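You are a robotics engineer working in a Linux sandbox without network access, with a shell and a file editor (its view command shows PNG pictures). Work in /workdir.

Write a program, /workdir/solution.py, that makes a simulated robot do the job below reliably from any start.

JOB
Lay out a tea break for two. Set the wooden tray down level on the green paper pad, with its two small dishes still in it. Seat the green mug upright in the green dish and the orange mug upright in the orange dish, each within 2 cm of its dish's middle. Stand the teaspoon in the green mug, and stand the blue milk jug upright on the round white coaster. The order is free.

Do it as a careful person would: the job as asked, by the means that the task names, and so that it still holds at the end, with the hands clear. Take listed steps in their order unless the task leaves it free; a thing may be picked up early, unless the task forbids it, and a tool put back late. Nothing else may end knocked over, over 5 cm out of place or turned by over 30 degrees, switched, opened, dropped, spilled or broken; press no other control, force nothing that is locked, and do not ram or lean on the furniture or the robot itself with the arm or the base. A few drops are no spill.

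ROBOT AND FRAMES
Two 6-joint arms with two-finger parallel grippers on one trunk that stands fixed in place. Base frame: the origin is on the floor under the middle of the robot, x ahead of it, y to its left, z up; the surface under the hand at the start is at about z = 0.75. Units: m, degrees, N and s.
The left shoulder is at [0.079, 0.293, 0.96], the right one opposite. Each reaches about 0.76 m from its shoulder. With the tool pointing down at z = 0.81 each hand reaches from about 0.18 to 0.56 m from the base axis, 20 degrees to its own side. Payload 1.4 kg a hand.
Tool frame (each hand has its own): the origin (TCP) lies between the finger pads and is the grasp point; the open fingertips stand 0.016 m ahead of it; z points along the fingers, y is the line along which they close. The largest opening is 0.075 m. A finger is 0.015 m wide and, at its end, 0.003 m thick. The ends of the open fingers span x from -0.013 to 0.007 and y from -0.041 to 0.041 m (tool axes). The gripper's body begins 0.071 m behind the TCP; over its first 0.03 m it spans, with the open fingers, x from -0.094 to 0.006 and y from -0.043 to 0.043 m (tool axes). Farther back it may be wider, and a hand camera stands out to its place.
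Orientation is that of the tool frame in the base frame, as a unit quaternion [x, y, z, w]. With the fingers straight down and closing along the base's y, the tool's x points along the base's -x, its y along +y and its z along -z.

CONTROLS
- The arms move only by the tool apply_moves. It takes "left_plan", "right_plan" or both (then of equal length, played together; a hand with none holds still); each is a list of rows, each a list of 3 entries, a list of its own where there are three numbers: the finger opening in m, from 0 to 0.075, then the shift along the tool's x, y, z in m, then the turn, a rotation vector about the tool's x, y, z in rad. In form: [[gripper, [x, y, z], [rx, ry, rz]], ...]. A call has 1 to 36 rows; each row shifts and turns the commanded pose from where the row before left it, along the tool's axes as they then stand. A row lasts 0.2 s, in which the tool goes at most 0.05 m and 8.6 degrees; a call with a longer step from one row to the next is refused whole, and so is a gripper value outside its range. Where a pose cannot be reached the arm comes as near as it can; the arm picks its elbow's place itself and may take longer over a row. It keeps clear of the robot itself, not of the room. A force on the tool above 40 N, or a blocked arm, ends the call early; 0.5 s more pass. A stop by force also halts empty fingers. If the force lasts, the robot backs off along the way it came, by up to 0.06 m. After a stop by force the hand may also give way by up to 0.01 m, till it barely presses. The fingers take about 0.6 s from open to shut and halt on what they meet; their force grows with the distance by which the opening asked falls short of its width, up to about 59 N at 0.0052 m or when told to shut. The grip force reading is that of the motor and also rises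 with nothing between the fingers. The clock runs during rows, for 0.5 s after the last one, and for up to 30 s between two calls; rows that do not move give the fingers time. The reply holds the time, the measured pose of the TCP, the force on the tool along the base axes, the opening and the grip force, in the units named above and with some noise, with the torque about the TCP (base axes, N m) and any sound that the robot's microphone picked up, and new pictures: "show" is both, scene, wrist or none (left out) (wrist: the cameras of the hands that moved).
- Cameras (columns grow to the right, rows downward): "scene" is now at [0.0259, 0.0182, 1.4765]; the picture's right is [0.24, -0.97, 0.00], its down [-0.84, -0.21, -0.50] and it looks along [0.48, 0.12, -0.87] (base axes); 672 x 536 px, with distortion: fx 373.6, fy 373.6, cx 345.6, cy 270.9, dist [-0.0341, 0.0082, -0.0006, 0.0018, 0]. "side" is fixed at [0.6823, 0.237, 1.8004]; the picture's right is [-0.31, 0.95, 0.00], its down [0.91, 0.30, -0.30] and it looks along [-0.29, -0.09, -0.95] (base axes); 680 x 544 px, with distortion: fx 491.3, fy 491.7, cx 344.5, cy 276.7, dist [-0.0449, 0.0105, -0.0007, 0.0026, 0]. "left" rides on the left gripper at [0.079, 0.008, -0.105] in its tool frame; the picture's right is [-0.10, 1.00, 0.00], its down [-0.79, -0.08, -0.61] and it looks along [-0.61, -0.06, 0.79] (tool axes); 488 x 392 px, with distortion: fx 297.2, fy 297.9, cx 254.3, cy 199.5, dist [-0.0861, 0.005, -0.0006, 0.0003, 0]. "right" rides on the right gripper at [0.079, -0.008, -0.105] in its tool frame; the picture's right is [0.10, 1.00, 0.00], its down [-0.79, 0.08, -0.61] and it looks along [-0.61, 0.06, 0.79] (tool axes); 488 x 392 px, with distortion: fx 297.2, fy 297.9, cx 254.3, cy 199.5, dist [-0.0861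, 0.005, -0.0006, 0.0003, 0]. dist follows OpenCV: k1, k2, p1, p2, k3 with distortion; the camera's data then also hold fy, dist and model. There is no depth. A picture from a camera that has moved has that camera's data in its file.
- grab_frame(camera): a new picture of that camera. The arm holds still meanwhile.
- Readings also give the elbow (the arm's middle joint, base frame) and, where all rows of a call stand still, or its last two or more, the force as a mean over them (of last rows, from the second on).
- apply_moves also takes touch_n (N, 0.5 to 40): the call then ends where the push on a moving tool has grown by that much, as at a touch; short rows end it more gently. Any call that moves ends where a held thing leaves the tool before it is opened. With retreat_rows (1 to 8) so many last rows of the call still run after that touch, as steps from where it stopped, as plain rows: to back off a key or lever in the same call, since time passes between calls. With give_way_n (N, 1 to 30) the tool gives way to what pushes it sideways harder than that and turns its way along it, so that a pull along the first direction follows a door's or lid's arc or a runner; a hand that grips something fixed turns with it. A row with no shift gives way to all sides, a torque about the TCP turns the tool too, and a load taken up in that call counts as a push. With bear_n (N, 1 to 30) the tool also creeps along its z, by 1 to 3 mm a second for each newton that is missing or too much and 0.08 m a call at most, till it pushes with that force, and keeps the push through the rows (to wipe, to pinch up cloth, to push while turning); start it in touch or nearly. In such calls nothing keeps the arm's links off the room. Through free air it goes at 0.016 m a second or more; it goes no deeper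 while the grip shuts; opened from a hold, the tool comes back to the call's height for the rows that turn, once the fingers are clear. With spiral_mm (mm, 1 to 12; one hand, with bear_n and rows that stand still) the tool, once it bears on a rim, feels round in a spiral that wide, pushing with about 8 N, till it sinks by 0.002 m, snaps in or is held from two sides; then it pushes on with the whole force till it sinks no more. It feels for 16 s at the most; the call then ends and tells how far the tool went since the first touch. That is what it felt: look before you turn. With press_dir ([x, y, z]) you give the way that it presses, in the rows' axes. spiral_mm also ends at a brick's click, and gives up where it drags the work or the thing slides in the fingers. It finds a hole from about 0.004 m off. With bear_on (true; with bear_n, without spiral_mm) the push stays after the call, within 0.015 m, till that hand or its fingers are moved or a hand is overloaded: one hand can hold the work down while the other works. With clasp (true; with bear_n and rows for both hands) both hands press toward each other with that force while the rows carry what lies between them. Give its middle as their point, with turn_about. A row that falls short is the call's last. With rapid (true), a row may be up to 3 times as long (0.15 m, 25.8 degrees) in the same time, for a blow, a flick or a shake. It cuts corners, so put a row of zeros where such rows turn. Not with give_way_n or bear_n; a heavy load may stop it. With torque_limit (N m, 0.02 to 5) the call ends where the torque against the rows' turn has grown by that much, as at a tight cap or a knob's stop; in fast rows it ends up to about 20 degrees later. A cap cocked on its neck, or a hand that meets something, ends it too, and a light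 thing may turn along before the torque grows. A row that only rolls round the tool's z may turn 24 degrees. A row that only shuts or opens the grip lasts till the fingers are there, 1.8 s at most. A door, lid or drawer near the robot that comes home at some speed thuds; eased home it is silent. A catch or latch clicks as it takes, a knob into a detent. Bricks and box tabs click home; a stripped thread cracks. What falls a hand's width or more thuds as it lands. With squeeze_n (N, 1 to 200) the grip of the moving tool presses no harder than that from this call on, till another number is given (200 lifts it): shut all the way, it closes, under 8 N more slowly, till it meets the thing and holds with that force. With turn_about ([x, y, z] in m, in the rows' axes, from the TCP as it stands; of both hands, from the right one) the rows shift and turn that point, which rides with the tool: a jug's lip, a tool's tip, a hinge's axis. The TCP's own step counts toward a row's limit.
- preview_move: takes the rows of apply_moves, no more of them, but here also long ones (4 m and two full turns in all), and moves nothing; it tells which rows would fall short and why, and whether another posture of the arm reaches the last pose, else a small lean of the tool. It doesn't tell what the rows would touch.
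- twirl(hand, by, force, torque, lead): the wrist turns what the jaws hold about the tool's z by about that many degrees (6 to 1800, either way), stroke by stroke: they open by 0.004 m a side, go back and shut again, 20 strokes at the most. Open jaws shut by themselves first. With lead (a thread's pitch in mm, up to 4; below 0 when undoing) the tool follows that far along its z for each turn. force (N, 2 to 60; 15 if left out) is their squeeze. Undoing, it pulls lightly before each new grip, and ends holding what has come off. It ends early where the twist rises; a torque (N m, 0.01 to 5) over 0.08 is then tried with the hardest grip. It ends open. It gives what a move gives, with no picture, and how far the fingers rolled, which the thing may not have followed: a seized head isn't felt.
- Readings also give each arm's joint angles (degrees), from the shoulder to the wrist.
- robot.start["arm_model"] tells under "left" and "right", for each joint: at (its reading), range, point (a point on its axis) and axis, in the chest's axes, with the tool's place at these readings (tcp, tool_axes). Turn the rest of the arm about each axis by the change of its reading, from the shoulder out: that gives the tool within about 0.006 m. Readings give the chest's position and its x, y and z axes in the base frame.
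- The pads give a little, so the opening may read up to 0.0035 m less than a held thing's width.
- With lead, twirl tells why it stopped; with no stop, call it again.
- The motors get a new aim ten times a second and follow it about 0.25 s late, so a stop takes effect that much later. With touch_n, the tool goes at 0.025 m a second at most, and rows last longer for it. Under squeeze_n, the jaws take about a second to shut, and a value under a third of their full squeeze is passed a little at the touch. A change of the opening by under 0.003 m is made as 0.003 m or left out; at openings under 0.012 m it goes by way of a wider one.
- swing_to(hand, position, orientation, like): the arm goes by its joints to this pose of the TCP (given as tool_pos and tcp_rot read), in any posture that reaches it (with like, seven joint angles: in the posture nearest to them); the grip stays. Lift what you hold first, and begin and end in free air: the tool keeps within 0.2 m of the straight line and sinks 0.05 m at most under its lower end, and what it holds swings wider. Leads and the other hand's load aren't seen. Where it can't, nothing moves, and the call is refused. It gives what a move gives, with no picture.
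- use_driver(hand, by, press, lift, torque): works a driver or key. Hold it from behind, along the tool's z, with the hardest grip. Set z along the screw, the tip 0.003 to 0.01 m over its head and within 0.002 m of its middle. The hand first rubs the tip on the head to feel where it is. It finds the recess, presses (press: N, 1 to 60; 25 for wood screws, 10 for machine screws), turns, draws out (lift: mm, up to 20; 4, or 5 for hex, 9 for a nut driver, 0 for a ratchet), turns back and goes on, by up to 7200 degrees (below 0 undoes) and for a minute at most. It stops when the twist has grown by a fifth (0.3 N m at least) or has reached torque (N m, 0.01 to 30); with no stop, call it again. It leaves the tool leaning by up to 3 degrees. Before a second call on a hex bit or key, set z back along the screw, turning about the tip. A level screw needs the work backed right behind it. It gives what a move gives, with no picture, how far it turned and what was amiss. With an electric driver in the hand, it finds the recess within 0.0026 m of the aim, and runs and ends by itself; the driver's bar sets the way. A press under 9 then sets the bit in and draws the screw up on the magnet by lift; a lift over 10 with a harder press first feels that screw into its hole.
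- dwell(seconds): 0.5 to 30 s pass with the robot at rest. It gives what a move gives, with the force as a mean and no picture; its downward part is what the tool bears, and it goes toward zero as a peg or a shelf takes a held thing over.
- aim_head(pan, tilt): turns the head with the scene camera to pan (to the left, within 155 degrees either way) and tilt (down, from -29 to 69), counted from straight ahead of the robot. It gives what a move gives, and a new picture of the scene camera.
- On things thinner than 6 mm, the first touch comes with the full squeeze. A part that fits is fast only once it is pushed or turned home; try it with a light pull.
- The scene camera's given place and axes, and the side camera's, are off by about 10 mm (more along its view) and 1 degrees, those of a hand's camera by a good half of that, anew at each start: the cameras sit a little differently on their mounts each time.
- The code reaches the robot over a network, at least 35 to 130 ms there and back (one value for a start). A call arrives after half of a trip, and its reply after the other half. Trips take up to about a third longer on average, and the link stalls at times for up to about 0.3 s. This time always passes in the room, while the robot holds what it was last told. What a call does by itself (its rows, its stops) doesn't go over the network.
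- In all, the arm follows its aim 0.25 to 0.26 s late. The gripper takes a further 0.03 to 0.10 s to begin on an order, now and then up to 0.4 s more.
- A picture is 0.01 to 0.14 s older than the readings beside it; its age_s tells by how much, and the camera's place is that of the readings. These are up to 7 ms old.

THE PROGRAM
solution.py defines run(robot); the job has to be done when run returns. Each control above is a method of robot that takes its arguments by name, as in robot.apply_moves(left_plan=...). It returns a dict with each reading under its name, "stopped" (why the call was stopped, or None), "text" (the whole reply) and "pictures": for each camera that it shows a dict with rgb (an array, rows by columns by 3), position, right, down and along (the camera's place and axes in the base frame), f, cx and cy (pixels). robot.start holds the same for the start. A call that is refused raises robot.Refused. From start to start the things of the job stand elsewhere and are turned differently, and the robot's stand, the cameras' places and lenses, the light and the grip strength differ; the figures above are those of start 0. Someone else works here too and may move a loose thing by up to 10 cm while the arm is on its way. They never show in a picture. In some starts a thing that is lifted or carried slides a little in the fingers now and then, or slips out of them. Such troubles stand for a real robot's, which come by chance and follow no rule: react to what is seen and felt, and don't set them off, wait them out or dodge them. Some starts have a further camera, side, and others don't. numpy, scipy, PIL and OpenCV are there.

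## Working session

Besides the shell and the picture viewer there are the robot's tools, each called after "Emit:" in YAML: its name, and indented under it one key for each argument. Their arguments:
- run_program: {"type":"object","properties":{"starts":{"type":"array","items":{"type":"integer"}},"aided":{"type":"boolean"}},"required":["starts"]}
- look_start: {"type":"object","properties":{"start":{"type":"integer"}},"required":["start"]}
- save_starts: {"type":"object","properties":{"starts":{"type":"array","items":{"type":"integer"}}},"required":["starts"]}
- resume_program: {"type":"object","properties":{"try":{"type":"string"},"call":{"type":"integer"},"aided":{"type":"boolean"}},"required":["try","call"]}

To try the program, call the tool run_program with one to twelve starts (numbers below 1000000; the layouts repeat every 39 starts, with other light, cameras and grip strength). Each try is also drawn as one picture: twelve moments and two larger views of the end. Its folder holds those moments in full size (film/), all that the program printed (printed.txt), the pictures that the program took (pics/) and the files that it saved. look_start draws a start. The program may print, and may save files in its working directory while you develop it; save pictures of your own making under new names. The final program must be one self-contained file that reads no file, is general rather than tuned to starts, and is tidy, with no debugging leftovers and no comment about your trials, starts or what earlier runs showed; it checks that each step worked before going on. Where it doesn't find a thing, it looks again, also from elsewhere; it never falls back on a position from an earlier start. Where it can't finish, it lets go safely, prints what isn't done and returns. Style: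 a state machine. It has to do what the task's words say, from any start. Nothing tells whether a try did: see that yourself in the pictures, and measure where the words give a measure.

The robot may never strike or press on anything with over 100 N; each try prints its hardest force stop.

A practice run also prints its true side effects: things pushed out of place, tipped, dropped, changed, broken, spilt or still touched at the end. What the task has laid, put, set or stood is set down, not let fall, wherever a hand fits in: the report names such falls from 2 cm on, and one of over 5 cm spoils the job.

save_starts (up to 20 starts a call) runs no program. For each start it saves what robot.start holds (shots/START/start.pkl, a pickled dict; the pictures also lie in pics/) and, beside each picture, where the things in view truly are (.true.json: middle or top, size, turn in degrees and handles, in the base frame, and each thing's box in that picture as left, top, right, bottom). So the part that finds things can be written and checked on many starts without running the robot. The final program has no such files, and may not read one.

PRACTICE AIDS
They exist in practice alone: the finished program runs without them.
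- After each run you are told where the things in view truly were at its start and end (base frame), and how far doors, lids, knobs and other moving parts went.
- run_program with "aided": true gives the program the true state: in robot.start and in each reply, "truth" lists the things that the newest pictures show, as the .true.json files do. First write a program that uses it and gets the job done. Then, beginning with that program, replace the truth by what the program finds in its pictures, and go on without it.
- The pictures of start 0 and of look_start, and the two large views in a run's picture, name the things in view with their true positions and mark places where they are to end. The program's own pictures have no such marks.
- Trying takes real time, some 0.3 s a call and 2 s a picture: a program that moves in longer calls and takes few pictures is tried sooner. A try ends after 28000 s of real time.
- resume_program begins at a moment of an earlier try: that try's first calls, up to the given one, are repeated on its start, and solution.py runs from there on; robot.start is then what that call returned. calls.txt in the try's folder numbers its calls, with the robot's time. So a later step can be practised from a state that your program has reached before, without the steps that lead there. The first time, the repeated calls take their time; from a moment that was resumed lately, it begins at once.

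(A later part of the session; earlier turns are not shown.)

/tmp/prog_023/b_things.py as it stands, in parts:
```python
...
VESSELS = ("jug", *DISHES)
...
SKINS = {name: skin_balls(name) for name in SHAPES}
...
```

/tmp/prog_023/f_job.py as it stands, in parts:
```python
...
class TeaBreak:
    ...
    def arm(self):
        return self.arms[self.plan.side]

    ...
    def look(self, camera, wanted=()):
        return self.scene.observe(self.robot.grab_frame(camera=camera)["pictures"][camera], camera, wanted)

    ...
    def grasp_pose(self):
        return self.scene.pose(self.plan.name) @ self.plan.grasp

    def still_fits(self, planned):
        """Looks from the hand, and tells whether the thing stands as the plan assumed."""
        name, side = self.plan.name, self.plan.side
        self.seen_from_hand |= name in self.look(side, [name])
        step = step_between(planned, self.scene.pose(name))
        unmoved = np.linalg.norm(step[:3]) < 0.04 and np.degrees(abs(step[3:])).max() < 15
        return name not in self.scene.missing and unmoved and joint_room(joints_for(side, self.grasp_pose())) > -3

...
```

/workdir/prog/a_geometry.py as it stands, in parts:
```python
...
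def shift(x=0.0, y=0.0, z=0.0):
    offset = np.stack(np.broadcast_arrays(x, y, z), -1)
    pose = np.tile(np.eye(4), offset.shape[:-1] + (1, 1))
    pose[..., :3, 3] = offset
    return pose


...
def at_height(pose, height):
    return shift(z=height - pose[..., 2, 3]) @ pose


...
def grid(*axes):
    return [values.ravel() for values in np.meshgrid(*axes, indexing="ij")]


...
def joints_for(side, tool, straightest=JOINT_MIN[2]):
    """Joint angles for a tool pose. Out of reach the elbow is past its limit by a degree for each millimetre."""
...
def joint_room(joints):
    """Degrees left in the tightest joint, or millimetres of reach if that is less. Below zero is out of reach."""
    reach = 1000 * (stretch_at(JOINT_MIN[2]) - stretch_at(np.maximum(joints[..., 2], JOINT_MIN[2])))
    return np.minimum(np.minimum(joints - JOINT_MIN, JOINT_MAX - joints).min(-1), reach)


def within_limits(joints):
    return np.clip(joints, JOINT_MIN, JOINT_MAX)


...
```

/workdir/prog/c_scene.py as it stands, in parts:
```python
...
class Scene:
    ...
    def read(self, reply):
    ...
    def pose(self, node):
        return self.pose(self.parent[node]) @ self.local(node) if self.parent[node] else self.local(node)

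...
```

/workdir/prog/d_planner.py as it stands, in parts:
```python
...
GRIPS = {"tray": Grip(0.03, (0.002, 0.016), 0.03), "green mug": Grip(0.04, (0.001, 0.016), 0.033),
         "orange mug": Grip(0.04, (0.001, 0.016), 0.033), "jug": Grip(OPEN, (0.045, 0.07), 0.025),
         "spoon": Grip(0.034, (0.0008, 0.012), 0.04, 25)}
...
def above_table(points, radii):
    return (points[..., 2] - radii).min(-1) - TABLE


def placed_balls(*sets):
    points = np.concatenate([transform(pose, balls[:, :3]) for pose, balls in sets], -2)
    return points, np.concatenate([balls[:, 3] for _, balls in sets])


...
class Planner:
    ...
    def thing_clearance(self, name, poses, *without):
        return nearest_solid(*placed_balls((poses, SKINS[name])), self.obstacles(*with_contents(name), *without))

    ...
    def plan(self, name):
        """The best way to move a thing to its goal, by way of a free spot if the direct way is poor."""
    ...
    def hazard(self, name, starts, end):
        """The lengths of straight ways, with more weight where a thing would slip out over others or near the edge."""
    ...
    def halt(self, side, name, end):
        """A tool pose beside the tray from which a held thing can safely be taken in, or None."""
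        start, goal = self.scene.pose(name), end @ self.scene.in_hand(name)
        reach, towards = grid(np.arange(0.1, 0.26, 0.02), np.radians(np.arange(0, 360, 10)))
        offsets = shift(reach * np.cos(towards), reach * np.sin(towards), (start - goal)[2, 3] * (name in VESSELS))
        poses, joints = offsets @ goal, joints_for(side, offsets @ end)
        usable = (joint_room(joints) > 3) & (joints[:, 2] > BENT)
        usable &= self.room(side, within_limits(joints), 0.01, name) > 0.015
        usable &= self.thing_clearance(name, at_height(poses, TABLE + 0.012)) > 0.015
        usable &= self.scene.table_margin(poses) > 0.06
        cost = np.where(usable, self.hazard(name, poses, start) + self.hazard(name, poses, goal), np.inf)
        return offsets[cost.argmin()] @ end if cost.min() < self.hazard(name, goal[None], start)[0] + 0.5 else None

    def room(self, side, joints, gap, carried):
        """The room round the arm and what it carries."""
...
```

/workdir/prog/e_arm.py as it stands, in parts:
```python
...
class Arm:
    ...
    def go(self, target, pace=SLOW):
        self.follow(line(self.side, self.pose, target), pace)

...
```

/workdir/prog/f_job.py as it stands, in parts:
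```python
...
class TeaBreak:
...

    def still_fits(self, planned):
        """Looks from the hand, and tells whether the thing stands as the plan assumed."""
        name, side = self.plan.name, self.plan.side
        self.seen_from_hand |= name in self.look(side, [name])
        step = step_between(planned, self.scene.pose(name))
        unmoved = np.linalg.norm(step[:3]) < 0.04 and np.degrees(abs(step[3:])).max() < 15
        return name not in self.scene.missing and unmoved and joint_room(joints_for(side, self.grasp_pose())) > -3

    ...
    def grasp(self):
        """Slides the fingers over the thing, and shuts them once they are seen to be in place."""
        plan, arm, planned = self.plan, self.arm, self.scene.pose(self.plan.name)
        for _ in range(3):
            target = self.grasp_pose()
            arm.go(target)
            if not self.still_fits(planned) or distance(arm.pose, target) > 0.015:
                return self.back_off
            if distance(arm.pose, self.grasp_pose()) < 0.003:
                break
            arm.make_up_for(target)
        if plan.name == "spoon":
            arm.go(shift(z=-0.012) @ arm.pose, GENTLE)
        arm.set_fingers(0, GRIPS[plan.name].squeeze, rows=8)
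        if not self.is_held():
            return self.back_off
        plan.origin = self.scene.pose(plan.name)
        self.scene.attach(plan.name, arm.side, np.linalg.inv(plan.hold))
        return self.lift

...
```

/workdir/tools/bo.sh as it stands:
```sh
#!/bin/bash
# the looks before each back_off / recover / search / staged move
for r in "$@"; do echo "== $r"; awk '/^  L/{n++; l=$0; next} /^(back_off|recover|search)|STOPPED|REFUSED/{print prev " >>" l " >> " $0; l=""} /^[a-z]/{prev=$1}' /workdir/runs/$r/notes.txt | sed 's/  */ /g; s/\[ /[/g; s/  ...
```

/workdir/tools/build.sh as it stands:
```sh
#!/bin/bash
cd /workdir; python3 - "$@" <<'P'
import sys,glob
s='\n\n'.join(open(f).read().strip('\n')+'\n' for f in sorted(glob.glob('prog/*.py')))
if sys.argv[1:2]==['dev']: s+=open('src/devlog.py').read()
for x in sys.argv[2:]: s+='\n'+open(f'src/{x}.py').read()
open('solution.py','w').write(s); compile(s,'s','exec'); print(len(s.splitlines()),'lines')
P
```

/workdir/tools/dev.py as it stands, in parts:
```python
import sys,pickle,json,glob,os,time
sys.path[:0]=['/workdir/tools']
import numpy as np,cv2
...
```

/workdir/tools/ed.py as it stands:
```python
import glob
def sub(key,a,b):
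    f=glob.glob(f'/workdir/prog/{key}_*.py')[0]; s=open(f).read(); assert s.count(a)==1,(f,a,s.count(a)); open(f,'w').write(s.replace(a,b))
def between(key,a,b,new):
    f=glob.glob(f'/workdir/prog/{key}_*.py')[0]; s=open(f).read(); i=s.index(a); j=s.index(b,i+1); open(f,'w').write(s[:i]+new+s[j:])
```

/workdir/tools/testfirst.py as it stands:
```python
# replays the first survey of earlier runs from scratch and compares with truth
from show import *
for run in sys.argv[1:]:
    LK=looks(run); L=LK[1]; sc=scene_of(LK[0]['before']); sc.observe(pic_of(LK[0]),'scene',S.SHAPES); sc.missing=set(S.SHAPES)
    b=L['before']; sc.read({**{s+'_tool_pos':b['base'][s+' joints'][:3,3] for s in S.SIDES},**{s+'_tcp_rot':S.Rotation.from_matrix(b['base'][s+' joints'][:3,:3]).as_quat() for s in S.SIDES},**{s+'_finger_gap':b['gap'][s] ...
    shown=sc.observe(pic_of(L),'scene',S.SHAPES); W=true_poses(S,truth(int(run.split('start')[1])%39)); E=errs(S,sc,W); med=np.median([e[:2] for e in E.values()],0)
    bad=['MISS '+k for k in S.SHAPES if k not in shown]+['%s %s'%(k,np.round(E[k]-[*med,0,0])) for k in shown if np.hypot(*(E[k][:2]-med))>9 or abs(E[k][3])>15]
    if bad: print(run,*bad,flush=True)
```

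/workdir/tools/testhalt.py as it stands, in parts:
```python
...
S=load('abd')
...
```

```bash
cd /workdir && python3 - <<'E'
import sys; sys.path.insert(0,'tools')
from ed import *
sub('f','''    def still_fits(self, planned):
        """Looks from the hand, and tells whether the thing stands as the plan assumed."""
        name, side = self.plan.name, self.plan.side
        self.seen_from_hand |= name in self.look(side, [name])
''','''    def still_fits(self, planned, must_show=True):
        """Looks from the hand, and tells whether the thing stands as the plan assumed."""
        name, side = self.plan.name, self.plan.side
        self.seen_from_hand |= name in self.look(side, [name] if must_show else [])
''')
sub('f','''        plan, arm, planned = self.plan, self.arm, self.scene.pose(self.plan.name)
        for _ in range(3):
            target = self.grasp_pose()
            arm.go(target)
            if not self.still_fits(planned) or''','''        plan, arm, planned = self.plan, self.arm, self.scene.pose(self.plan.name)
        must_show = plan.name != "spoon"   # from so low down, its steel may look just like the table
        for _ in range(3):
            target = self.grasp_pose()
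            arm.go(target)
            if not self.still_fits(planned, must_show) or''')
sub('d','''        """A tool pose beside the tray from which a held thing can safely be taken in, or None."""''','''        """A low tool pose beside the tray from which a held thing can safely be taken in, or None."""''')
sub('d','''        offsets = shift(reach * np.cos(towards), reach * np.sin(towards), (start - goal)[2, 3] * (name in VESSELS))
''','''        lower = above_table(*placed_balls((goal, SKINS[name]))) - GRIPS[name].lift
        offsets = shift(reach * np.cos(towards), reach * np.sin(towards), -lower)
''')
E
cat tools/testhalt.py; W=200 tools/bo.sh 026_start1015 026_start1017 026_start1022 026_start1018 026_start1016| grep -v spoon; grep -h "approach" runs/026_start1017/notes.txt runs/026_start1022/notes.txt | cut -c1-80; grep -h "\*" runs/026_start10{15,17,22,18,30,34,35}/notes.txt | grep -v spoon | cut -c1-70
```

```text
from dev import *
S=load('abd')
exec(open('tools/testplan.py').read().split("def ang")[0].split("S=load('abd')")[1])
Fake.in_hand=lambda s,n: s.hand
ns=list(map(int,sys.argv[1:])); ims=[]
px=lambda X: np.c_[(.6-X[:,1])*400,(.85-X[:,0])*400].astype(int)
C=load('abc')
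for n in ns:
    st=pickle.load(open(f'shots/{n}/start.pkl','rb')); full=C.Scene(st); v=C.View(st['pictures']['scene']); full.base['scene camera']=v.given_pose; full.note_table(v,'scene')
    sc=Fake(true_poses(S,truth(n))); sc.table_margin=full.table_margin; P=S.Planner(sc); out=[]; im=np.full((300,480,3),255,np.uint8)
    cv2.polylines(im,[cv2.convexHull(px(full.bare_table))],True,(200,200,0))
    for name in ('tray','green mug','orange mug','jug','spoon'):
        for k in range(4):
            p=P.plan(name)
            if p is None: break
            if p.final and name in ('green mug','orange mug','spoon'):
                sc.hand=np.linalg.inv(p.hold); up=S.shift(z=S.GRIPS[p.name].lift); t0=time.time()
                a=up@sc.pose(name)@p.hold; b=(S.shift(z=.11) if name=='spoon' else up)@p.goal@p.hold
                old=sc.W[name]; sc.W[p.side]=a; sc.W[name]=up@old; sc.known=lambda: [k for k in sc.W if k not in S.SIDES]
                h=P.halt(p.side,name,b); dt=time.time()-t0
                way=np.vstack([P.route(p.side,x,y,.007,name) for x,y in ([(a,h),(h,b)] if h is not None else [(a,b)])]); sc.W[name]=old
                if os.environ.get('V')==name: print(np.round(way[::max(1,len(way)//25)]).astype(int))
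                T=S.tool_pose(p.side,way)@sc.hand
                if name=='spoon': T=T@S.shift(-.04)
                z=T[:,2,3]-.75; ds=S.distance(T[1:],T[:-1])
                out.append('%s%s len%d max%d room%d %.1fs'%(name[:3],' NOHALT' if h is None else '',ds.sum()*1000,z.max()*1000,P.room(p.side,way,.007,name).min()*1000,dt))
                col={'g':(0,160,0),'o':(0,140,255),'s':(200,0,200)}[name[0]]
                for q in px(T[:,:3,3]): cv2.circle(im,tuple(q),1,col,-1)
                if h is not None: cv2.circle(im,tuple(px((h@sc.hand)[None,:3,3])[0]),6,col,1)
            sc.move(p.name,p.goal)
            if p.final: break
    for k,T in sc.W.items():
        for _,ps in (S.SHAPES[k].parts if k in S.SHAPES else []):
            for q in ps: cv2.polylines(im,[cv2.convexHull(px(S.transform(T,q)))],True,(90,90,90))
    ims.append(im); print(n,' | '.join(out),flush=True)
mont(ims,os.environ.get('OUT','out/m1.png'),4,1,ns)
== 026_start1015
grasp >> L15le MISSING ['green mug'] >> back_off c36 t80 green mug l [404 334 833] gap39.6 off[0 1 -1 -1 0 0]
carry >> L32ri >> STOPPED 78 stopped in row 5 (right hand): the held thing left the tool; the comma
carry >> >> recover c78 t165 orange mug r [448 -98 901] gap0.0
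recover >> >> back_off c78 t165 orange mug r [448 -98 901] gap0.0 off[-8 0 -69 2 -3 -1]
== 026_start1017
carry >> L7ri >> STOPPED 18 stopped in row 13 (right hand): the held thing left the tool; the comm
carry >> >> recover c18 t40 tray r [574 -72 839] gap0.0
recover >> >> back_off c18 t40 tray r [574 -72 839] gap0.0 off[-45 -1 -45 -3 -5 3]
approach >> L23le >> back_off c58 t114 green mug l [473 369 873] gap40.0 off[47 -33 -50 -2 0 -8]
bring_near >> L29le >> STOPPED 75 stopped in row 12 (left hand): the held thing left the tool; the comma
bring_near >> >> recover c75 t146 green mug l [492 327 871] gap0.0
recover >> >> back_off c75 t146 green mug l [492 327 871] gap0.0 off[-4 0 -39 0 -1 -2]
== 026_start1022
approach >> L13le >> back_off c31 t72 green mug l [420 345 872] gap39.6 off[-9 -57 -39 0 0 -1]
== 026_start1018
== 026_start1016
lift >> L5ri >> STOPPED 14 stopped in row 7 (right hand): the held thing left the tool; the comma
lift >> >> recover c14 t38 tray r [535 -35 821] gap0.0
recover >> >> back_off c14 t38 tray r [535 -35 821] gap0.0 off[-18 1 -40 3 -2 -1]
bring_near >> L72ri >> STOPPED 175 stopped in row 29 (right hand): the held thing left the tool; the comm
survey >> L94sc >> search c233 t465 
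approach c4 t11 tray r [ 250 -519 1018] gap75.0 cost4.9 tilt45
approach c23 t51 tray r [ 248 -520 1018] gap30.0 cost1.8 tilt40
approach c54 t107 green mug l [ 250  522 1019] gap75.0 cost0.4 tilt10
approach c63 t126 green mug l [ 249  520 1020] gap40.0 cost0.4 tilt10
approach c80 t156 green mug l [ 249  519 1020] gap40.0 cost0.6 tilt8
approach c105 t201 orange mug r [ 249 -519 1019] gap25.5 cost0.4 tilt9
approach c130 t242 jug l [ 251  520 1020] gap26.5 cost9.4 tilt79
approach c160 t310 spoon r [ 250 -522 1018] gap26.5 cost1.1 tilt20
approach c4 t13 tray l [ 250  521 1019] gap74.9 cost1.2 tilt9
approach c27 t64 green mug l [ 248  521 1018] gap25.6 cost0.2 tilt0
approach c36 t83 green mug l [ 249  519 1018] gap39.6 cost0.2 tilt0
approach c60 t134 green mug l [ 249  520 1018] gap24.5 cost0.1 tilt0
approach c86 t183 orange mug r [ 250 -521 1019] gap74.9 cost0.3 tilt0
approach c111 t227 jug l [ 249  522 1017] gap27.4 cost0.2 tilt50
approach c134 t266 spoon* r [ 250 -520 1020] gap28.1 cost1.8 tilt29
approach c160 t316 spoon r [ 248 -519 1017] gap22.0 cost0.5 tilt9
carry c48 t111 green mug* l [348 300 863] gap4.3
set_down c51 t115 green mug* l [284 332 887] gap4.3
let_go c54 t121 green mug* l [286 333 854] gap4.3 off[ 0  0 -1]
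carry c39 t92 green mug* r [346  66 864] gap4.8
set_down c42 t99 green mug* r [283  56 887] gap4.8
let_go c45 t105 green mug* r [285  59 858] gap4.8 off[1 2 2]
approach c4 t12 orange mug* r [ 250 -520 1018] gap75.0 cost0.7 tilt0
grasp c8 t29 orange mug* r [ 440 -196  874] gap40.0 off[  0   0 -41   
lift c11 t35 orange mug* r [ 443 -194  833] gap8.2 off[0 0 0 0 0 0]
carry c13 t38 orange mug* r [ 442 -194  864] gap8.2
set_down c16 t41 orange mug* r [ 399 -348  866] gap8.1
let_go c19 t47 orange mug* r [ 405 -349  833] gap8.1 off[1 0 1]
set_down c86 t181 orange mug* r [ 398 -358  864] gap3.8
let_go c89 t186 orange mug* r [ 401 -359  852] gap3.8 off[ 2 -1  0]
```

```bash
cd /workdir && export OMP_NUM_THREADS=1; (OUT=out/m2.png python3 tools/testhalt.py $(seq 0 19) > /tmp/h1.txt 2>&1 & OUT=out/m3.png python3 tools/testhalt.py $(seq 20 38) > /tmp/h2.txt 2>&1; wait); cat /tmp/h1.txt /tmp/h2.txt | sed 's/ gre.*| spo/ spo/' | paste - - - | cut -c1-200; grep -c NOHALT /tmp/h1.txt /tmp/h2.txt; python3 tools/show.py 026_start1015 13 14 15 16
```

```text
0 spo len600 max213 room16 0.3s	1 spo len690 max215 room23 0.3s	2 spo len791 max209 room16 0.3s
3 spo len625 max216 room18 0.3s	4 spo len629 max215 room28 0.3s	5 spo len1047 max215 room27 0.3s
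6 spo len733 max215 room21 0.3s	7 spo len906 max215 room20 0.3s	8 spo len576 max215 room18 0.3s
9 spo len784 max215 room15 0.3s	10 spo len707 max215 room26 0.2s	11 spo len753 max215 room18 0.3s
12 spo len569 max215 room18 0.3s	13 spo len850 max215 room22 0.3s	14 spo len711 max215 room26 0.3s
15 spo len848 max213 room16 0.3s	16 spo len810 max215 room16 0.2s	17 spo len1044 max215 room19 0.3s
18 spo len650 max215 room21 0.3s	19 spo len759 max215 room16 0.2s	20 spo len603 max215 room16 0.3s
21 spo len657 max215 room25 0.3s	22 spo len800 max209 room29 0.3s	23 spo len878 max215 room17 0.3s
24 spo len842 max215 room21 0.3s	25 spo len653 max213 room17 0.3s	26 spo len702 max248 room28 0.3s
27 spo len991 max215 room16 0.3s	28 spo len340 max215 room14 0.3s	29 spo len608 max215 room17 0.3s
30 spo len756 max215 room25 0.3s	31 spo len710 max209 room25 0.3s	32 spo len642 max215 room16 0.3s
33 spo len881 max215 room14 0.3s	34 spo len593 max213 room19 0.3s	35 spo len414 max215 room17 0.3s
36 spo len993 max215 room16 0.2s	37 spo len743 max215 room15 0.3s	38 spo len805 max215 room27 0.3s
/tmp/h1.txt:0
/tmp/h2.txt:1
```

View /workdir/out/m2.png

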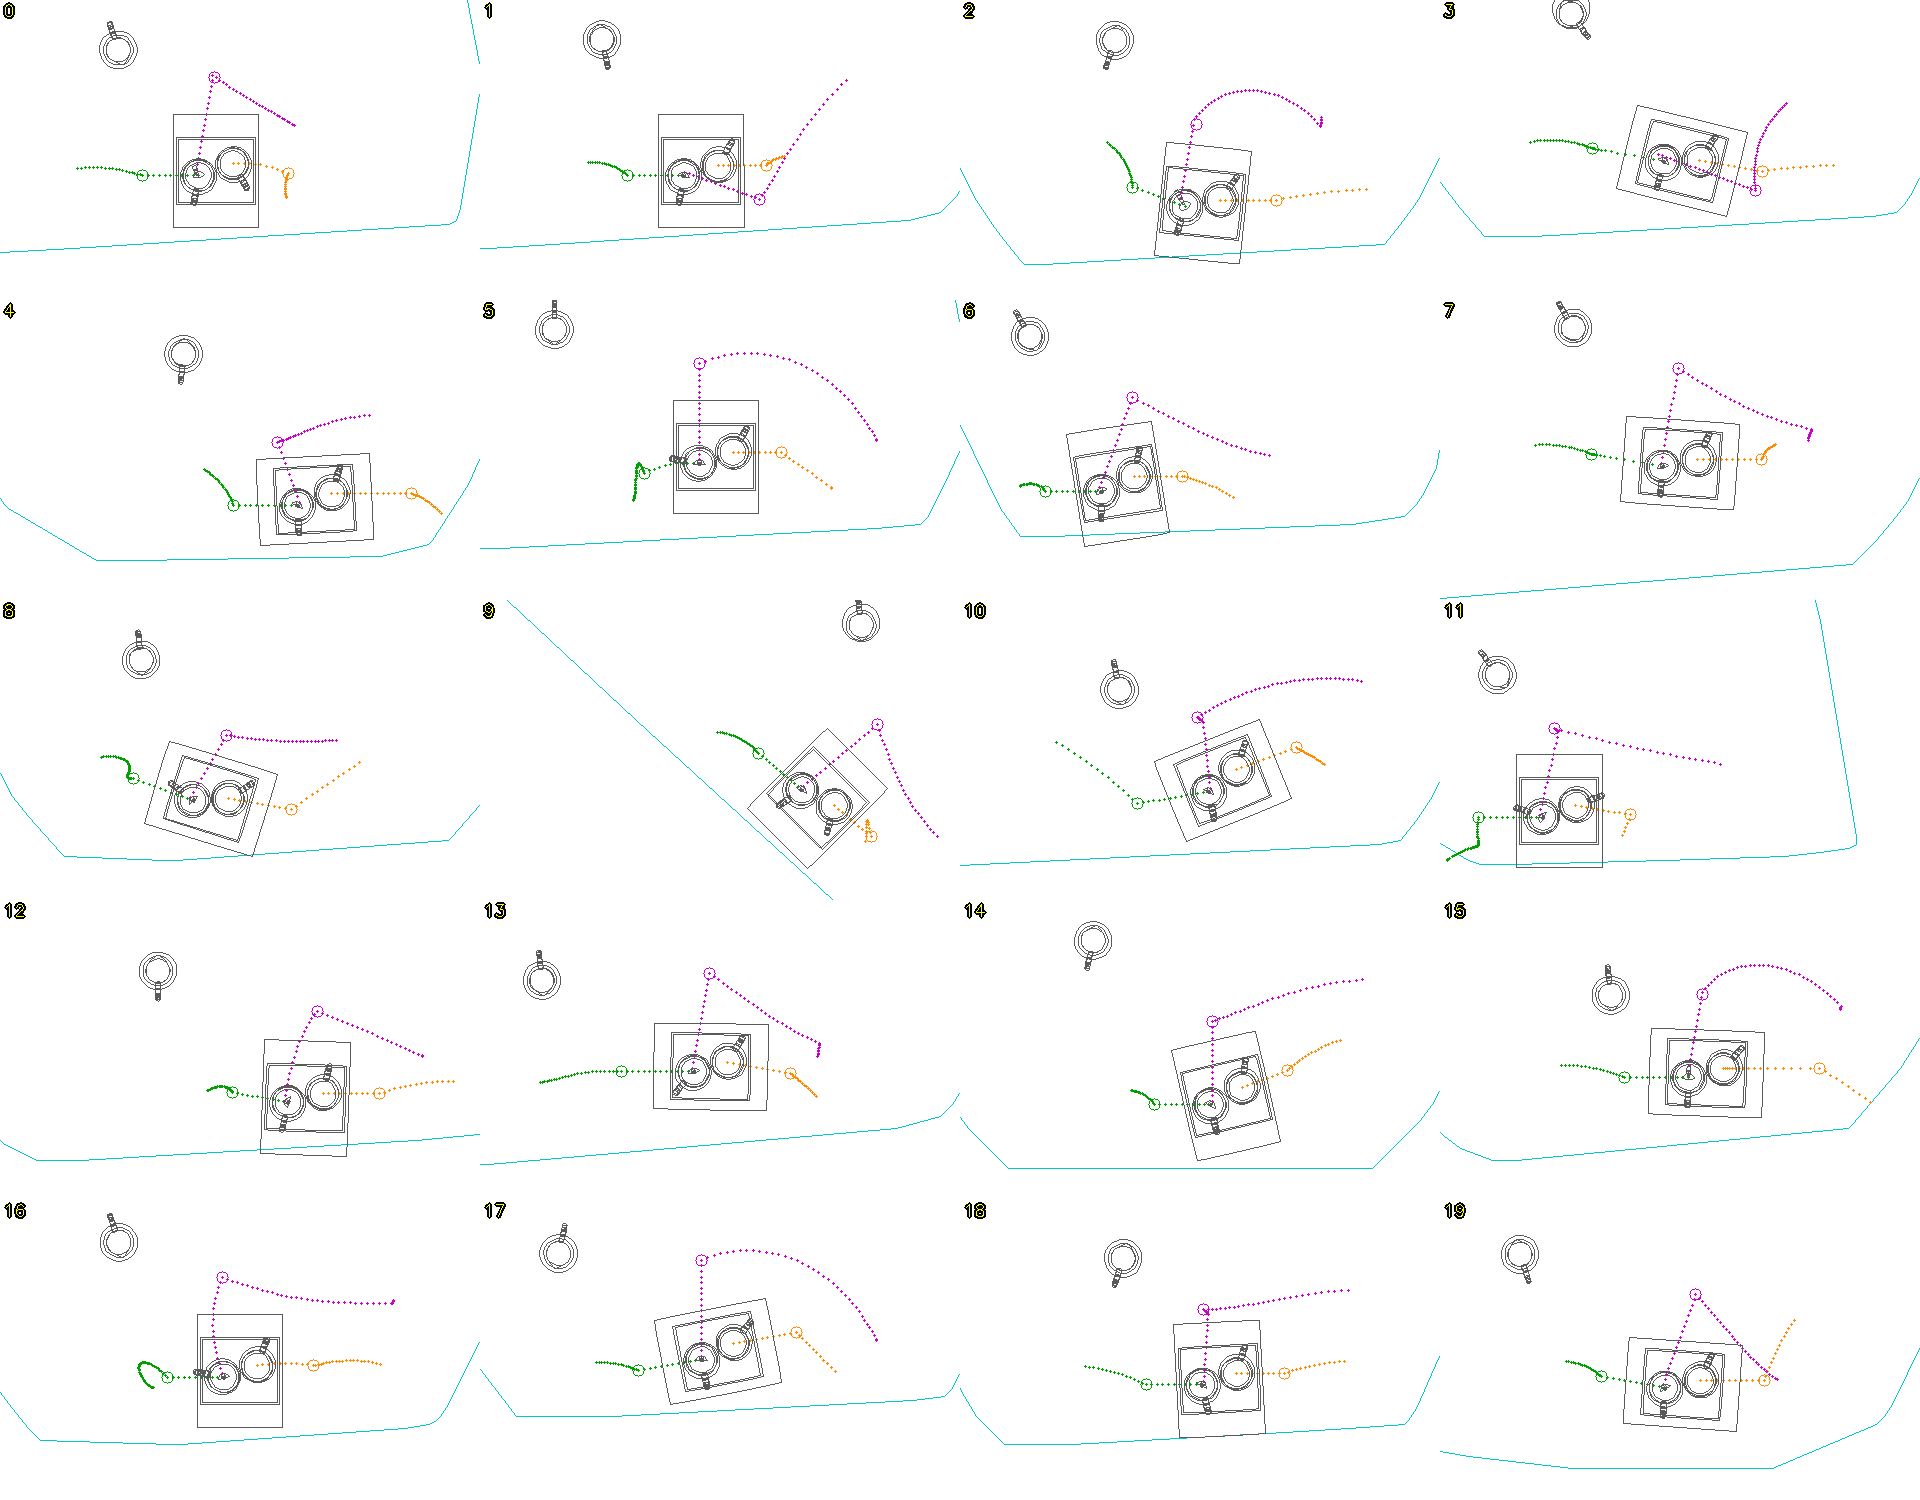

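View /workdir/out/m1.png

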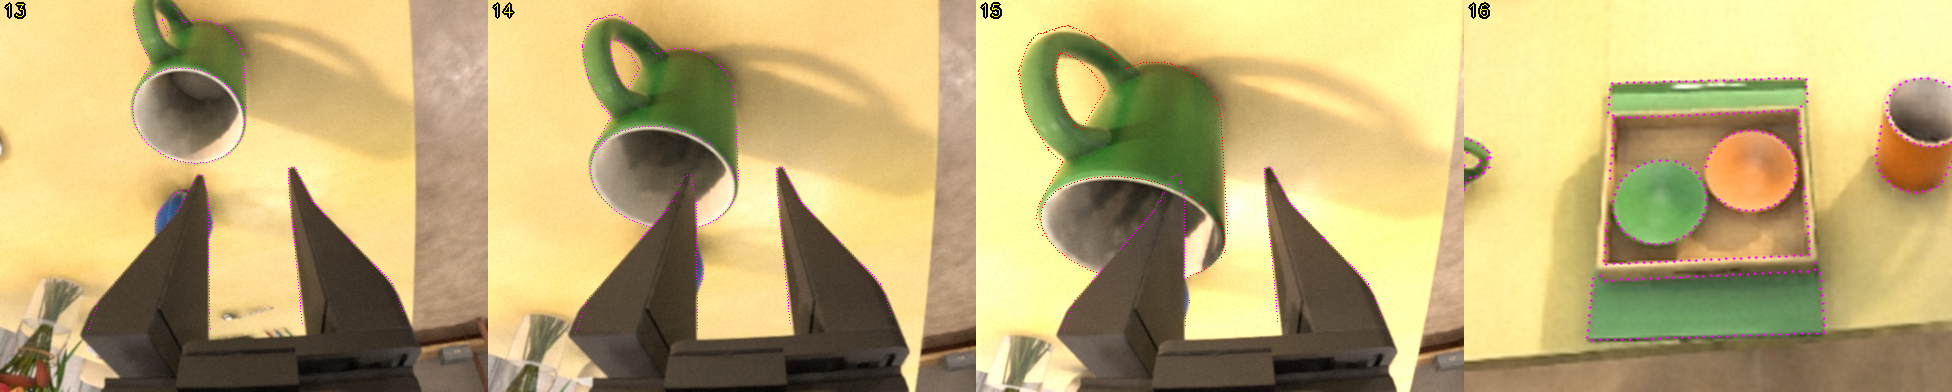

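```bash
cd /workdir && export OMP_NUM_THREADS=1; python3 - <<'E'
import sys; sys.path.insert(0,'tools')
from ed import *
sub('d','''        reach, towards = grid(np.arange(0.1, 0.26, 0.02), np.radians(np.arange(0, 360, 10)))
        lower = above_table(*placed_balls((goal, SKINS[name]))) - GRIPS[name].lift
        offsets = shift(reach * np.cos(towards), reach * np.sin(towards), -lower)
''','''        spare = above_table(*placed_balls((goal, SKINS[name]))) - GRIPS[name].lift
        reach, towards, lower = grid(np.arange(0.1, 0.26, 0.02), np.radians(np.arange(0, 360, 10)), (1, 0.5, 0))
        offsets = shift(reach * np.cos(towards), reach * np.sin(towards), -lower * spare)
''')
sub('d','''        cost = np.where(usable, self.hazard(name, poses, start) + self.hazard(name, poses, goal), np.inf)
''','''        cost = self.hazard(name, poses, start) + self.hazard(name, poses, goal) + 0.3 * (1 - lower)
        cost[~usable] = np.inf
''')
E
sed -i "s/' NOHALT' if h is None else ''/' NOHALT' if h is None else ' h%d'%(((h@sc.hand)[2,3]-.75)*1000)/" tools/testhalt.py
(OUT=out/m2.png python3 tools/testhalt.py $(seq 0 19) > /tmp/h1.txt 2>&1 & OUT=out/m3.png python3 tools/testhalt.py $(seq 20 38) > /tmp/h2.txt 2>&1; wait); cat /tmp/h1.txt /tmp/h2.txt | sed 's/ len[0-9]* max[0-9]* room[0-9]*//g' | paste - - | cut -c1-200; python3 -c "
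import cv2,numpy as np
a=cv2.imread('out/m2.png'); b=cv2.imread('out/m3.png'); cv2.imwrite('out/m1.png',cv2.resize(np.hstack([a,b]),None,fx=.5,fy=.5,interpolation=cv2.INTER_AREA))"
```

```text
0 gre h33 1.0s | ora h33 1.0s | spo h60 0.8s	1 gre h33 0.9s | ora h33 0.9s | spo h62 0.8s
2 gre h33 1.0s | ora h33 1.1s | spo h57 0.9s	3 gre h33 1.0s | ora h33 1.0s | spo h62 0.9s
4 gre h33 1.0s | ora h33 1.0s | spo h62 0.9s	5 gre h33 0.9s | ora h33 1.0s | spo h62 0.9s
6 gre h33 1.0s | ora h33 1.0s | spo h175 0.8s	7 gre h33 1.0s | ora h33 1.0s | spo h62 0.9s
8 gre h33 0.9s | ora h33 0.9s | spo h62 0.8s	9 gre h33 1.0s | ora h33 1.0s | spo h62 0.9s
10 gre h33 1.0s | ora h33 1.0s | spo h62 0.8s	11 gre h33 1.0s | ora h33 1.0s | spo h62 0.9s
12 gre h33 0.9s | ora h33 1.0s | spo h62 0.8s	13 gre h33 0.9s | ora h33 1.0s | spo h62 0.8s
14 gre h33 0.9s | ora h33 0.9s | spo h62 0.9s	15 gre h33 1.0s | ora h33 1.0s | spo h60 0.8s
16 gre h33 0.9s | ora h33 0.9s | spo h62 0.8s	17 gre h33 0.9s | ora h33 1.0s | spo h62 0.9s
18 gre h33 1.0s | ora h33 1.0s | spo h62 0.8s	19 gre h33 1.0s | ora h33 1.0s | spo h62 0.8s
20 gre h33 1.0s | ora h33 1.1s | spo h62 0.8s	21 gre h33 1.0s | ora h33 1.0s | spo h62 0.9s
22 gre h33 1.2s | ora h33 1.0s | spo h57 0.9s	23 gre h33 1.0s | ora h33 1.0s | spo h62 0.8s
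24 gre h33 1.1s | ora h33 1.0s | spo h62 1.0s	25 gre h33 1.1s | ora h33 1.1s | spo h60 1.0s
26 gre h33 1.1s | ora h33 1.1s | spo h62 0.9s	27 gre h33 1.0s | ora h33 1.1s | spo h62 0.9s
28 gre h33 1.0s | ora h33 1.0s | spo h62 0.9s	29 gre h33 1.0s | ora h33 1.1s | spo h62 0.9s
30 gre h33 1.0s | ora h33 1.1s | spo h62 0.9s	31 gre h33 1.2s | ora h33 1.2s | spo h57 1.0s
32 gre h33 1.1s | ora h33 1.1s | spo h62 0.9s	33 gre h33 1.1s | ora NOHALT 1.0s | spo h62 0.9s
34 gre h33 1.0s | ora h33 1.0s | spo h60 0.9s	35 gre h33 1.0s | ora h33 1.0s | spo h62 0.9s
36 gre h33 1.0s | ora h33 1.0s | spo h62 0.9s	37 gre h33 1.0s | ora h33 1.0s | spo h62 0.9s
38 gre h33 0.9s | ora h33 0.9s | spo h62 0.8s	
```

```bash
cd /workdir && export OMP_NUM_THREADS=1; cat > /tmp/hh.py <<'E'
import sys; sys.path.insert(0,'/workdir/tools'); sys.argv=['x','1','3']
src=open('/workdir/tools/testhalt.py').read()
src=src.replace("h=P.halt(p.side,name,b);","h=P.halt(p.side,name,b); name=='spoon' and dbg(P,sc,p,b);")
def dbg(P,sc,p,end):
    start,goal=sc.pose('spoon'),end@sc.hand
    print('end joints',S.joints_for(p.side,end).round(), 'start',start[:3,3].round(2),'goal',goal[:3,3].round(2))
    for t in range(0,360,30):
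        row=[]
        for r in (.12,.18,.24):
          for low in (1,0):
            o=S.shift(r*np.cos(np.radians(t)),r*np.sin(np.radians(t)),-.11*low)[None]; j=S.joints_for(p.side,o@end); poses=o@goal
            why='J' if S.joint_room(j)[0]<=3 else 'B' if j[0,2]<=S.BENT else 'R' if P.room(p.side,S.within_limits(j),.01,'spoon')[0]<=.015 else 'T' if P.thing_clearance('spoon',S.at_height(poses,.762))[0]<=.015 else ' '
            row.append('%s%.1f'%(why,(P.hazard('spoon',poses,start)+P.hazard('spoon',poses,goal))[0]))
        print(t,*row)
exec(src)
E
OUT=out/m2.png python3 /tmp/hh.py
```

```text
end joints [  67.   45.   55.   68.   54. -104.] start [ 0.68 -0.3   0.79] goal [0.42 0.09 0.93]
0 J1.9 J1.9 J1.5 J1.5 J1.5 J1.5
30 J2.2 J2.2 J1.9 J1.9 J1.6 J1.6
60 J2.4 J2.4 J2.2 J2.2 J1.9 J1.9
90 J2.9 J2.9 J2.6 J2.6 J2.6 J2.6
120 J5.5 J5.5 J5.7 J5.7 J6.6 J6.6
150 R5.9 J5.9 J8.5 J8.5 J10.8 J10.8
180 R5.4 J5.4 R6.8 J6.8 J10.0 J10.0
210 R3.3 T3.3 R5.1  5.1 R7.1 J7.1
240 R2.7 T2.7 T2.6 T2.6 R4.0  4.0
270 J4.5 J4.5 J3.7 J3.7 J3.7 J3.7
300 J4.8 J4.8 J4.6 J4.6 J4.4 J4.4
330 J2.6 J2.6 J2.5 J2.5 J2.3 J2.3
1 gre h33 len254 max63 room23 1.1s | ora h33 len185 max63 room13 1.1s | spo h62 len690 max215 room23 1.1s
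end joints [ 61.  59.  29.  93.  55. -89.] start [ 0.63 -0.28  0.79] goal [0.45 0.04 0.93]
0 J1.3 J1.3 J1.2 J1.2 J1.3 J1.3
30 J1.7 J1.7 J1.6 J1.6 J1.5 J1.5
60 J2.2 J2.2 J2.0 J2.0 J1.9 J1.9
90 J2.8 J2.8 J2.6 J2.6 J2.6 J2.6
120 J5.3 J5.3 J5.7 J5.7 J6.1 J6.1
150 J5.7 J5.7 J7.3 J7.3 J9.8 J9.8
180 T5.2 J5.2 J6.8 J6.8 J8.3 J8.3
210 T4.0 T4.0 R4.4 J4.4 R6.4 J6.4
240 R4.8 T4.8 T3.6 T3.6  4.0  4.0
270 R4.5 T4.5 J4.2 J4.2 J4.0 J4.0
300 R4.1 T4.1 J3.8 J3.8 J3.8 J3.8
330 R1.4 T1.4 J1.3 J1.3 J1.3 J1.3
3 gre h33 len344 max62 room23 1.0s | ora h33 len345 max63 room14 0.9s | spo h62 len625 max216 room18 1.1s
```

```bash
cd /workdir && export OMP_NUM_THREADS=1; python3 tools/testfirst.py 026_start1034 026_start1016 026_start1015 020_start42 015_start25; awk 'length>120' prog/*.py; tools/build.sh dev
```

```text
026_start1034 coaster [10. -4.  0.  0.] spoon [-10.   0.   0.  -0.] orange mug [-12.   3.  -0.   0.]
2027 lines
Traceback (most recent call last):
  File "/workdir/tools/testfirst.py", line 4, in <module>
    LK=looks(run); L=LK[1]; sc=scene_of(LK[0]['before']); sc.observe(pic_of(LK[0]),'scene',S.SHAPES); sc.missing=set(S.SHAPES)
  File "/workdir/tools/show.py", line 7, in looks
    def looks(run): return pickle.load(open(f'/workdir/runs/{run}/looks.pkl','rb'))
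                                       ~~~~^^^^^^^^^^^^^^^^^^^^^^^^^^^^^^^^^^^^^^^
FileNotFoundError: [Errno 2] No such file or directory: '/workdir/runs/015_start25/looks.pkl'
```

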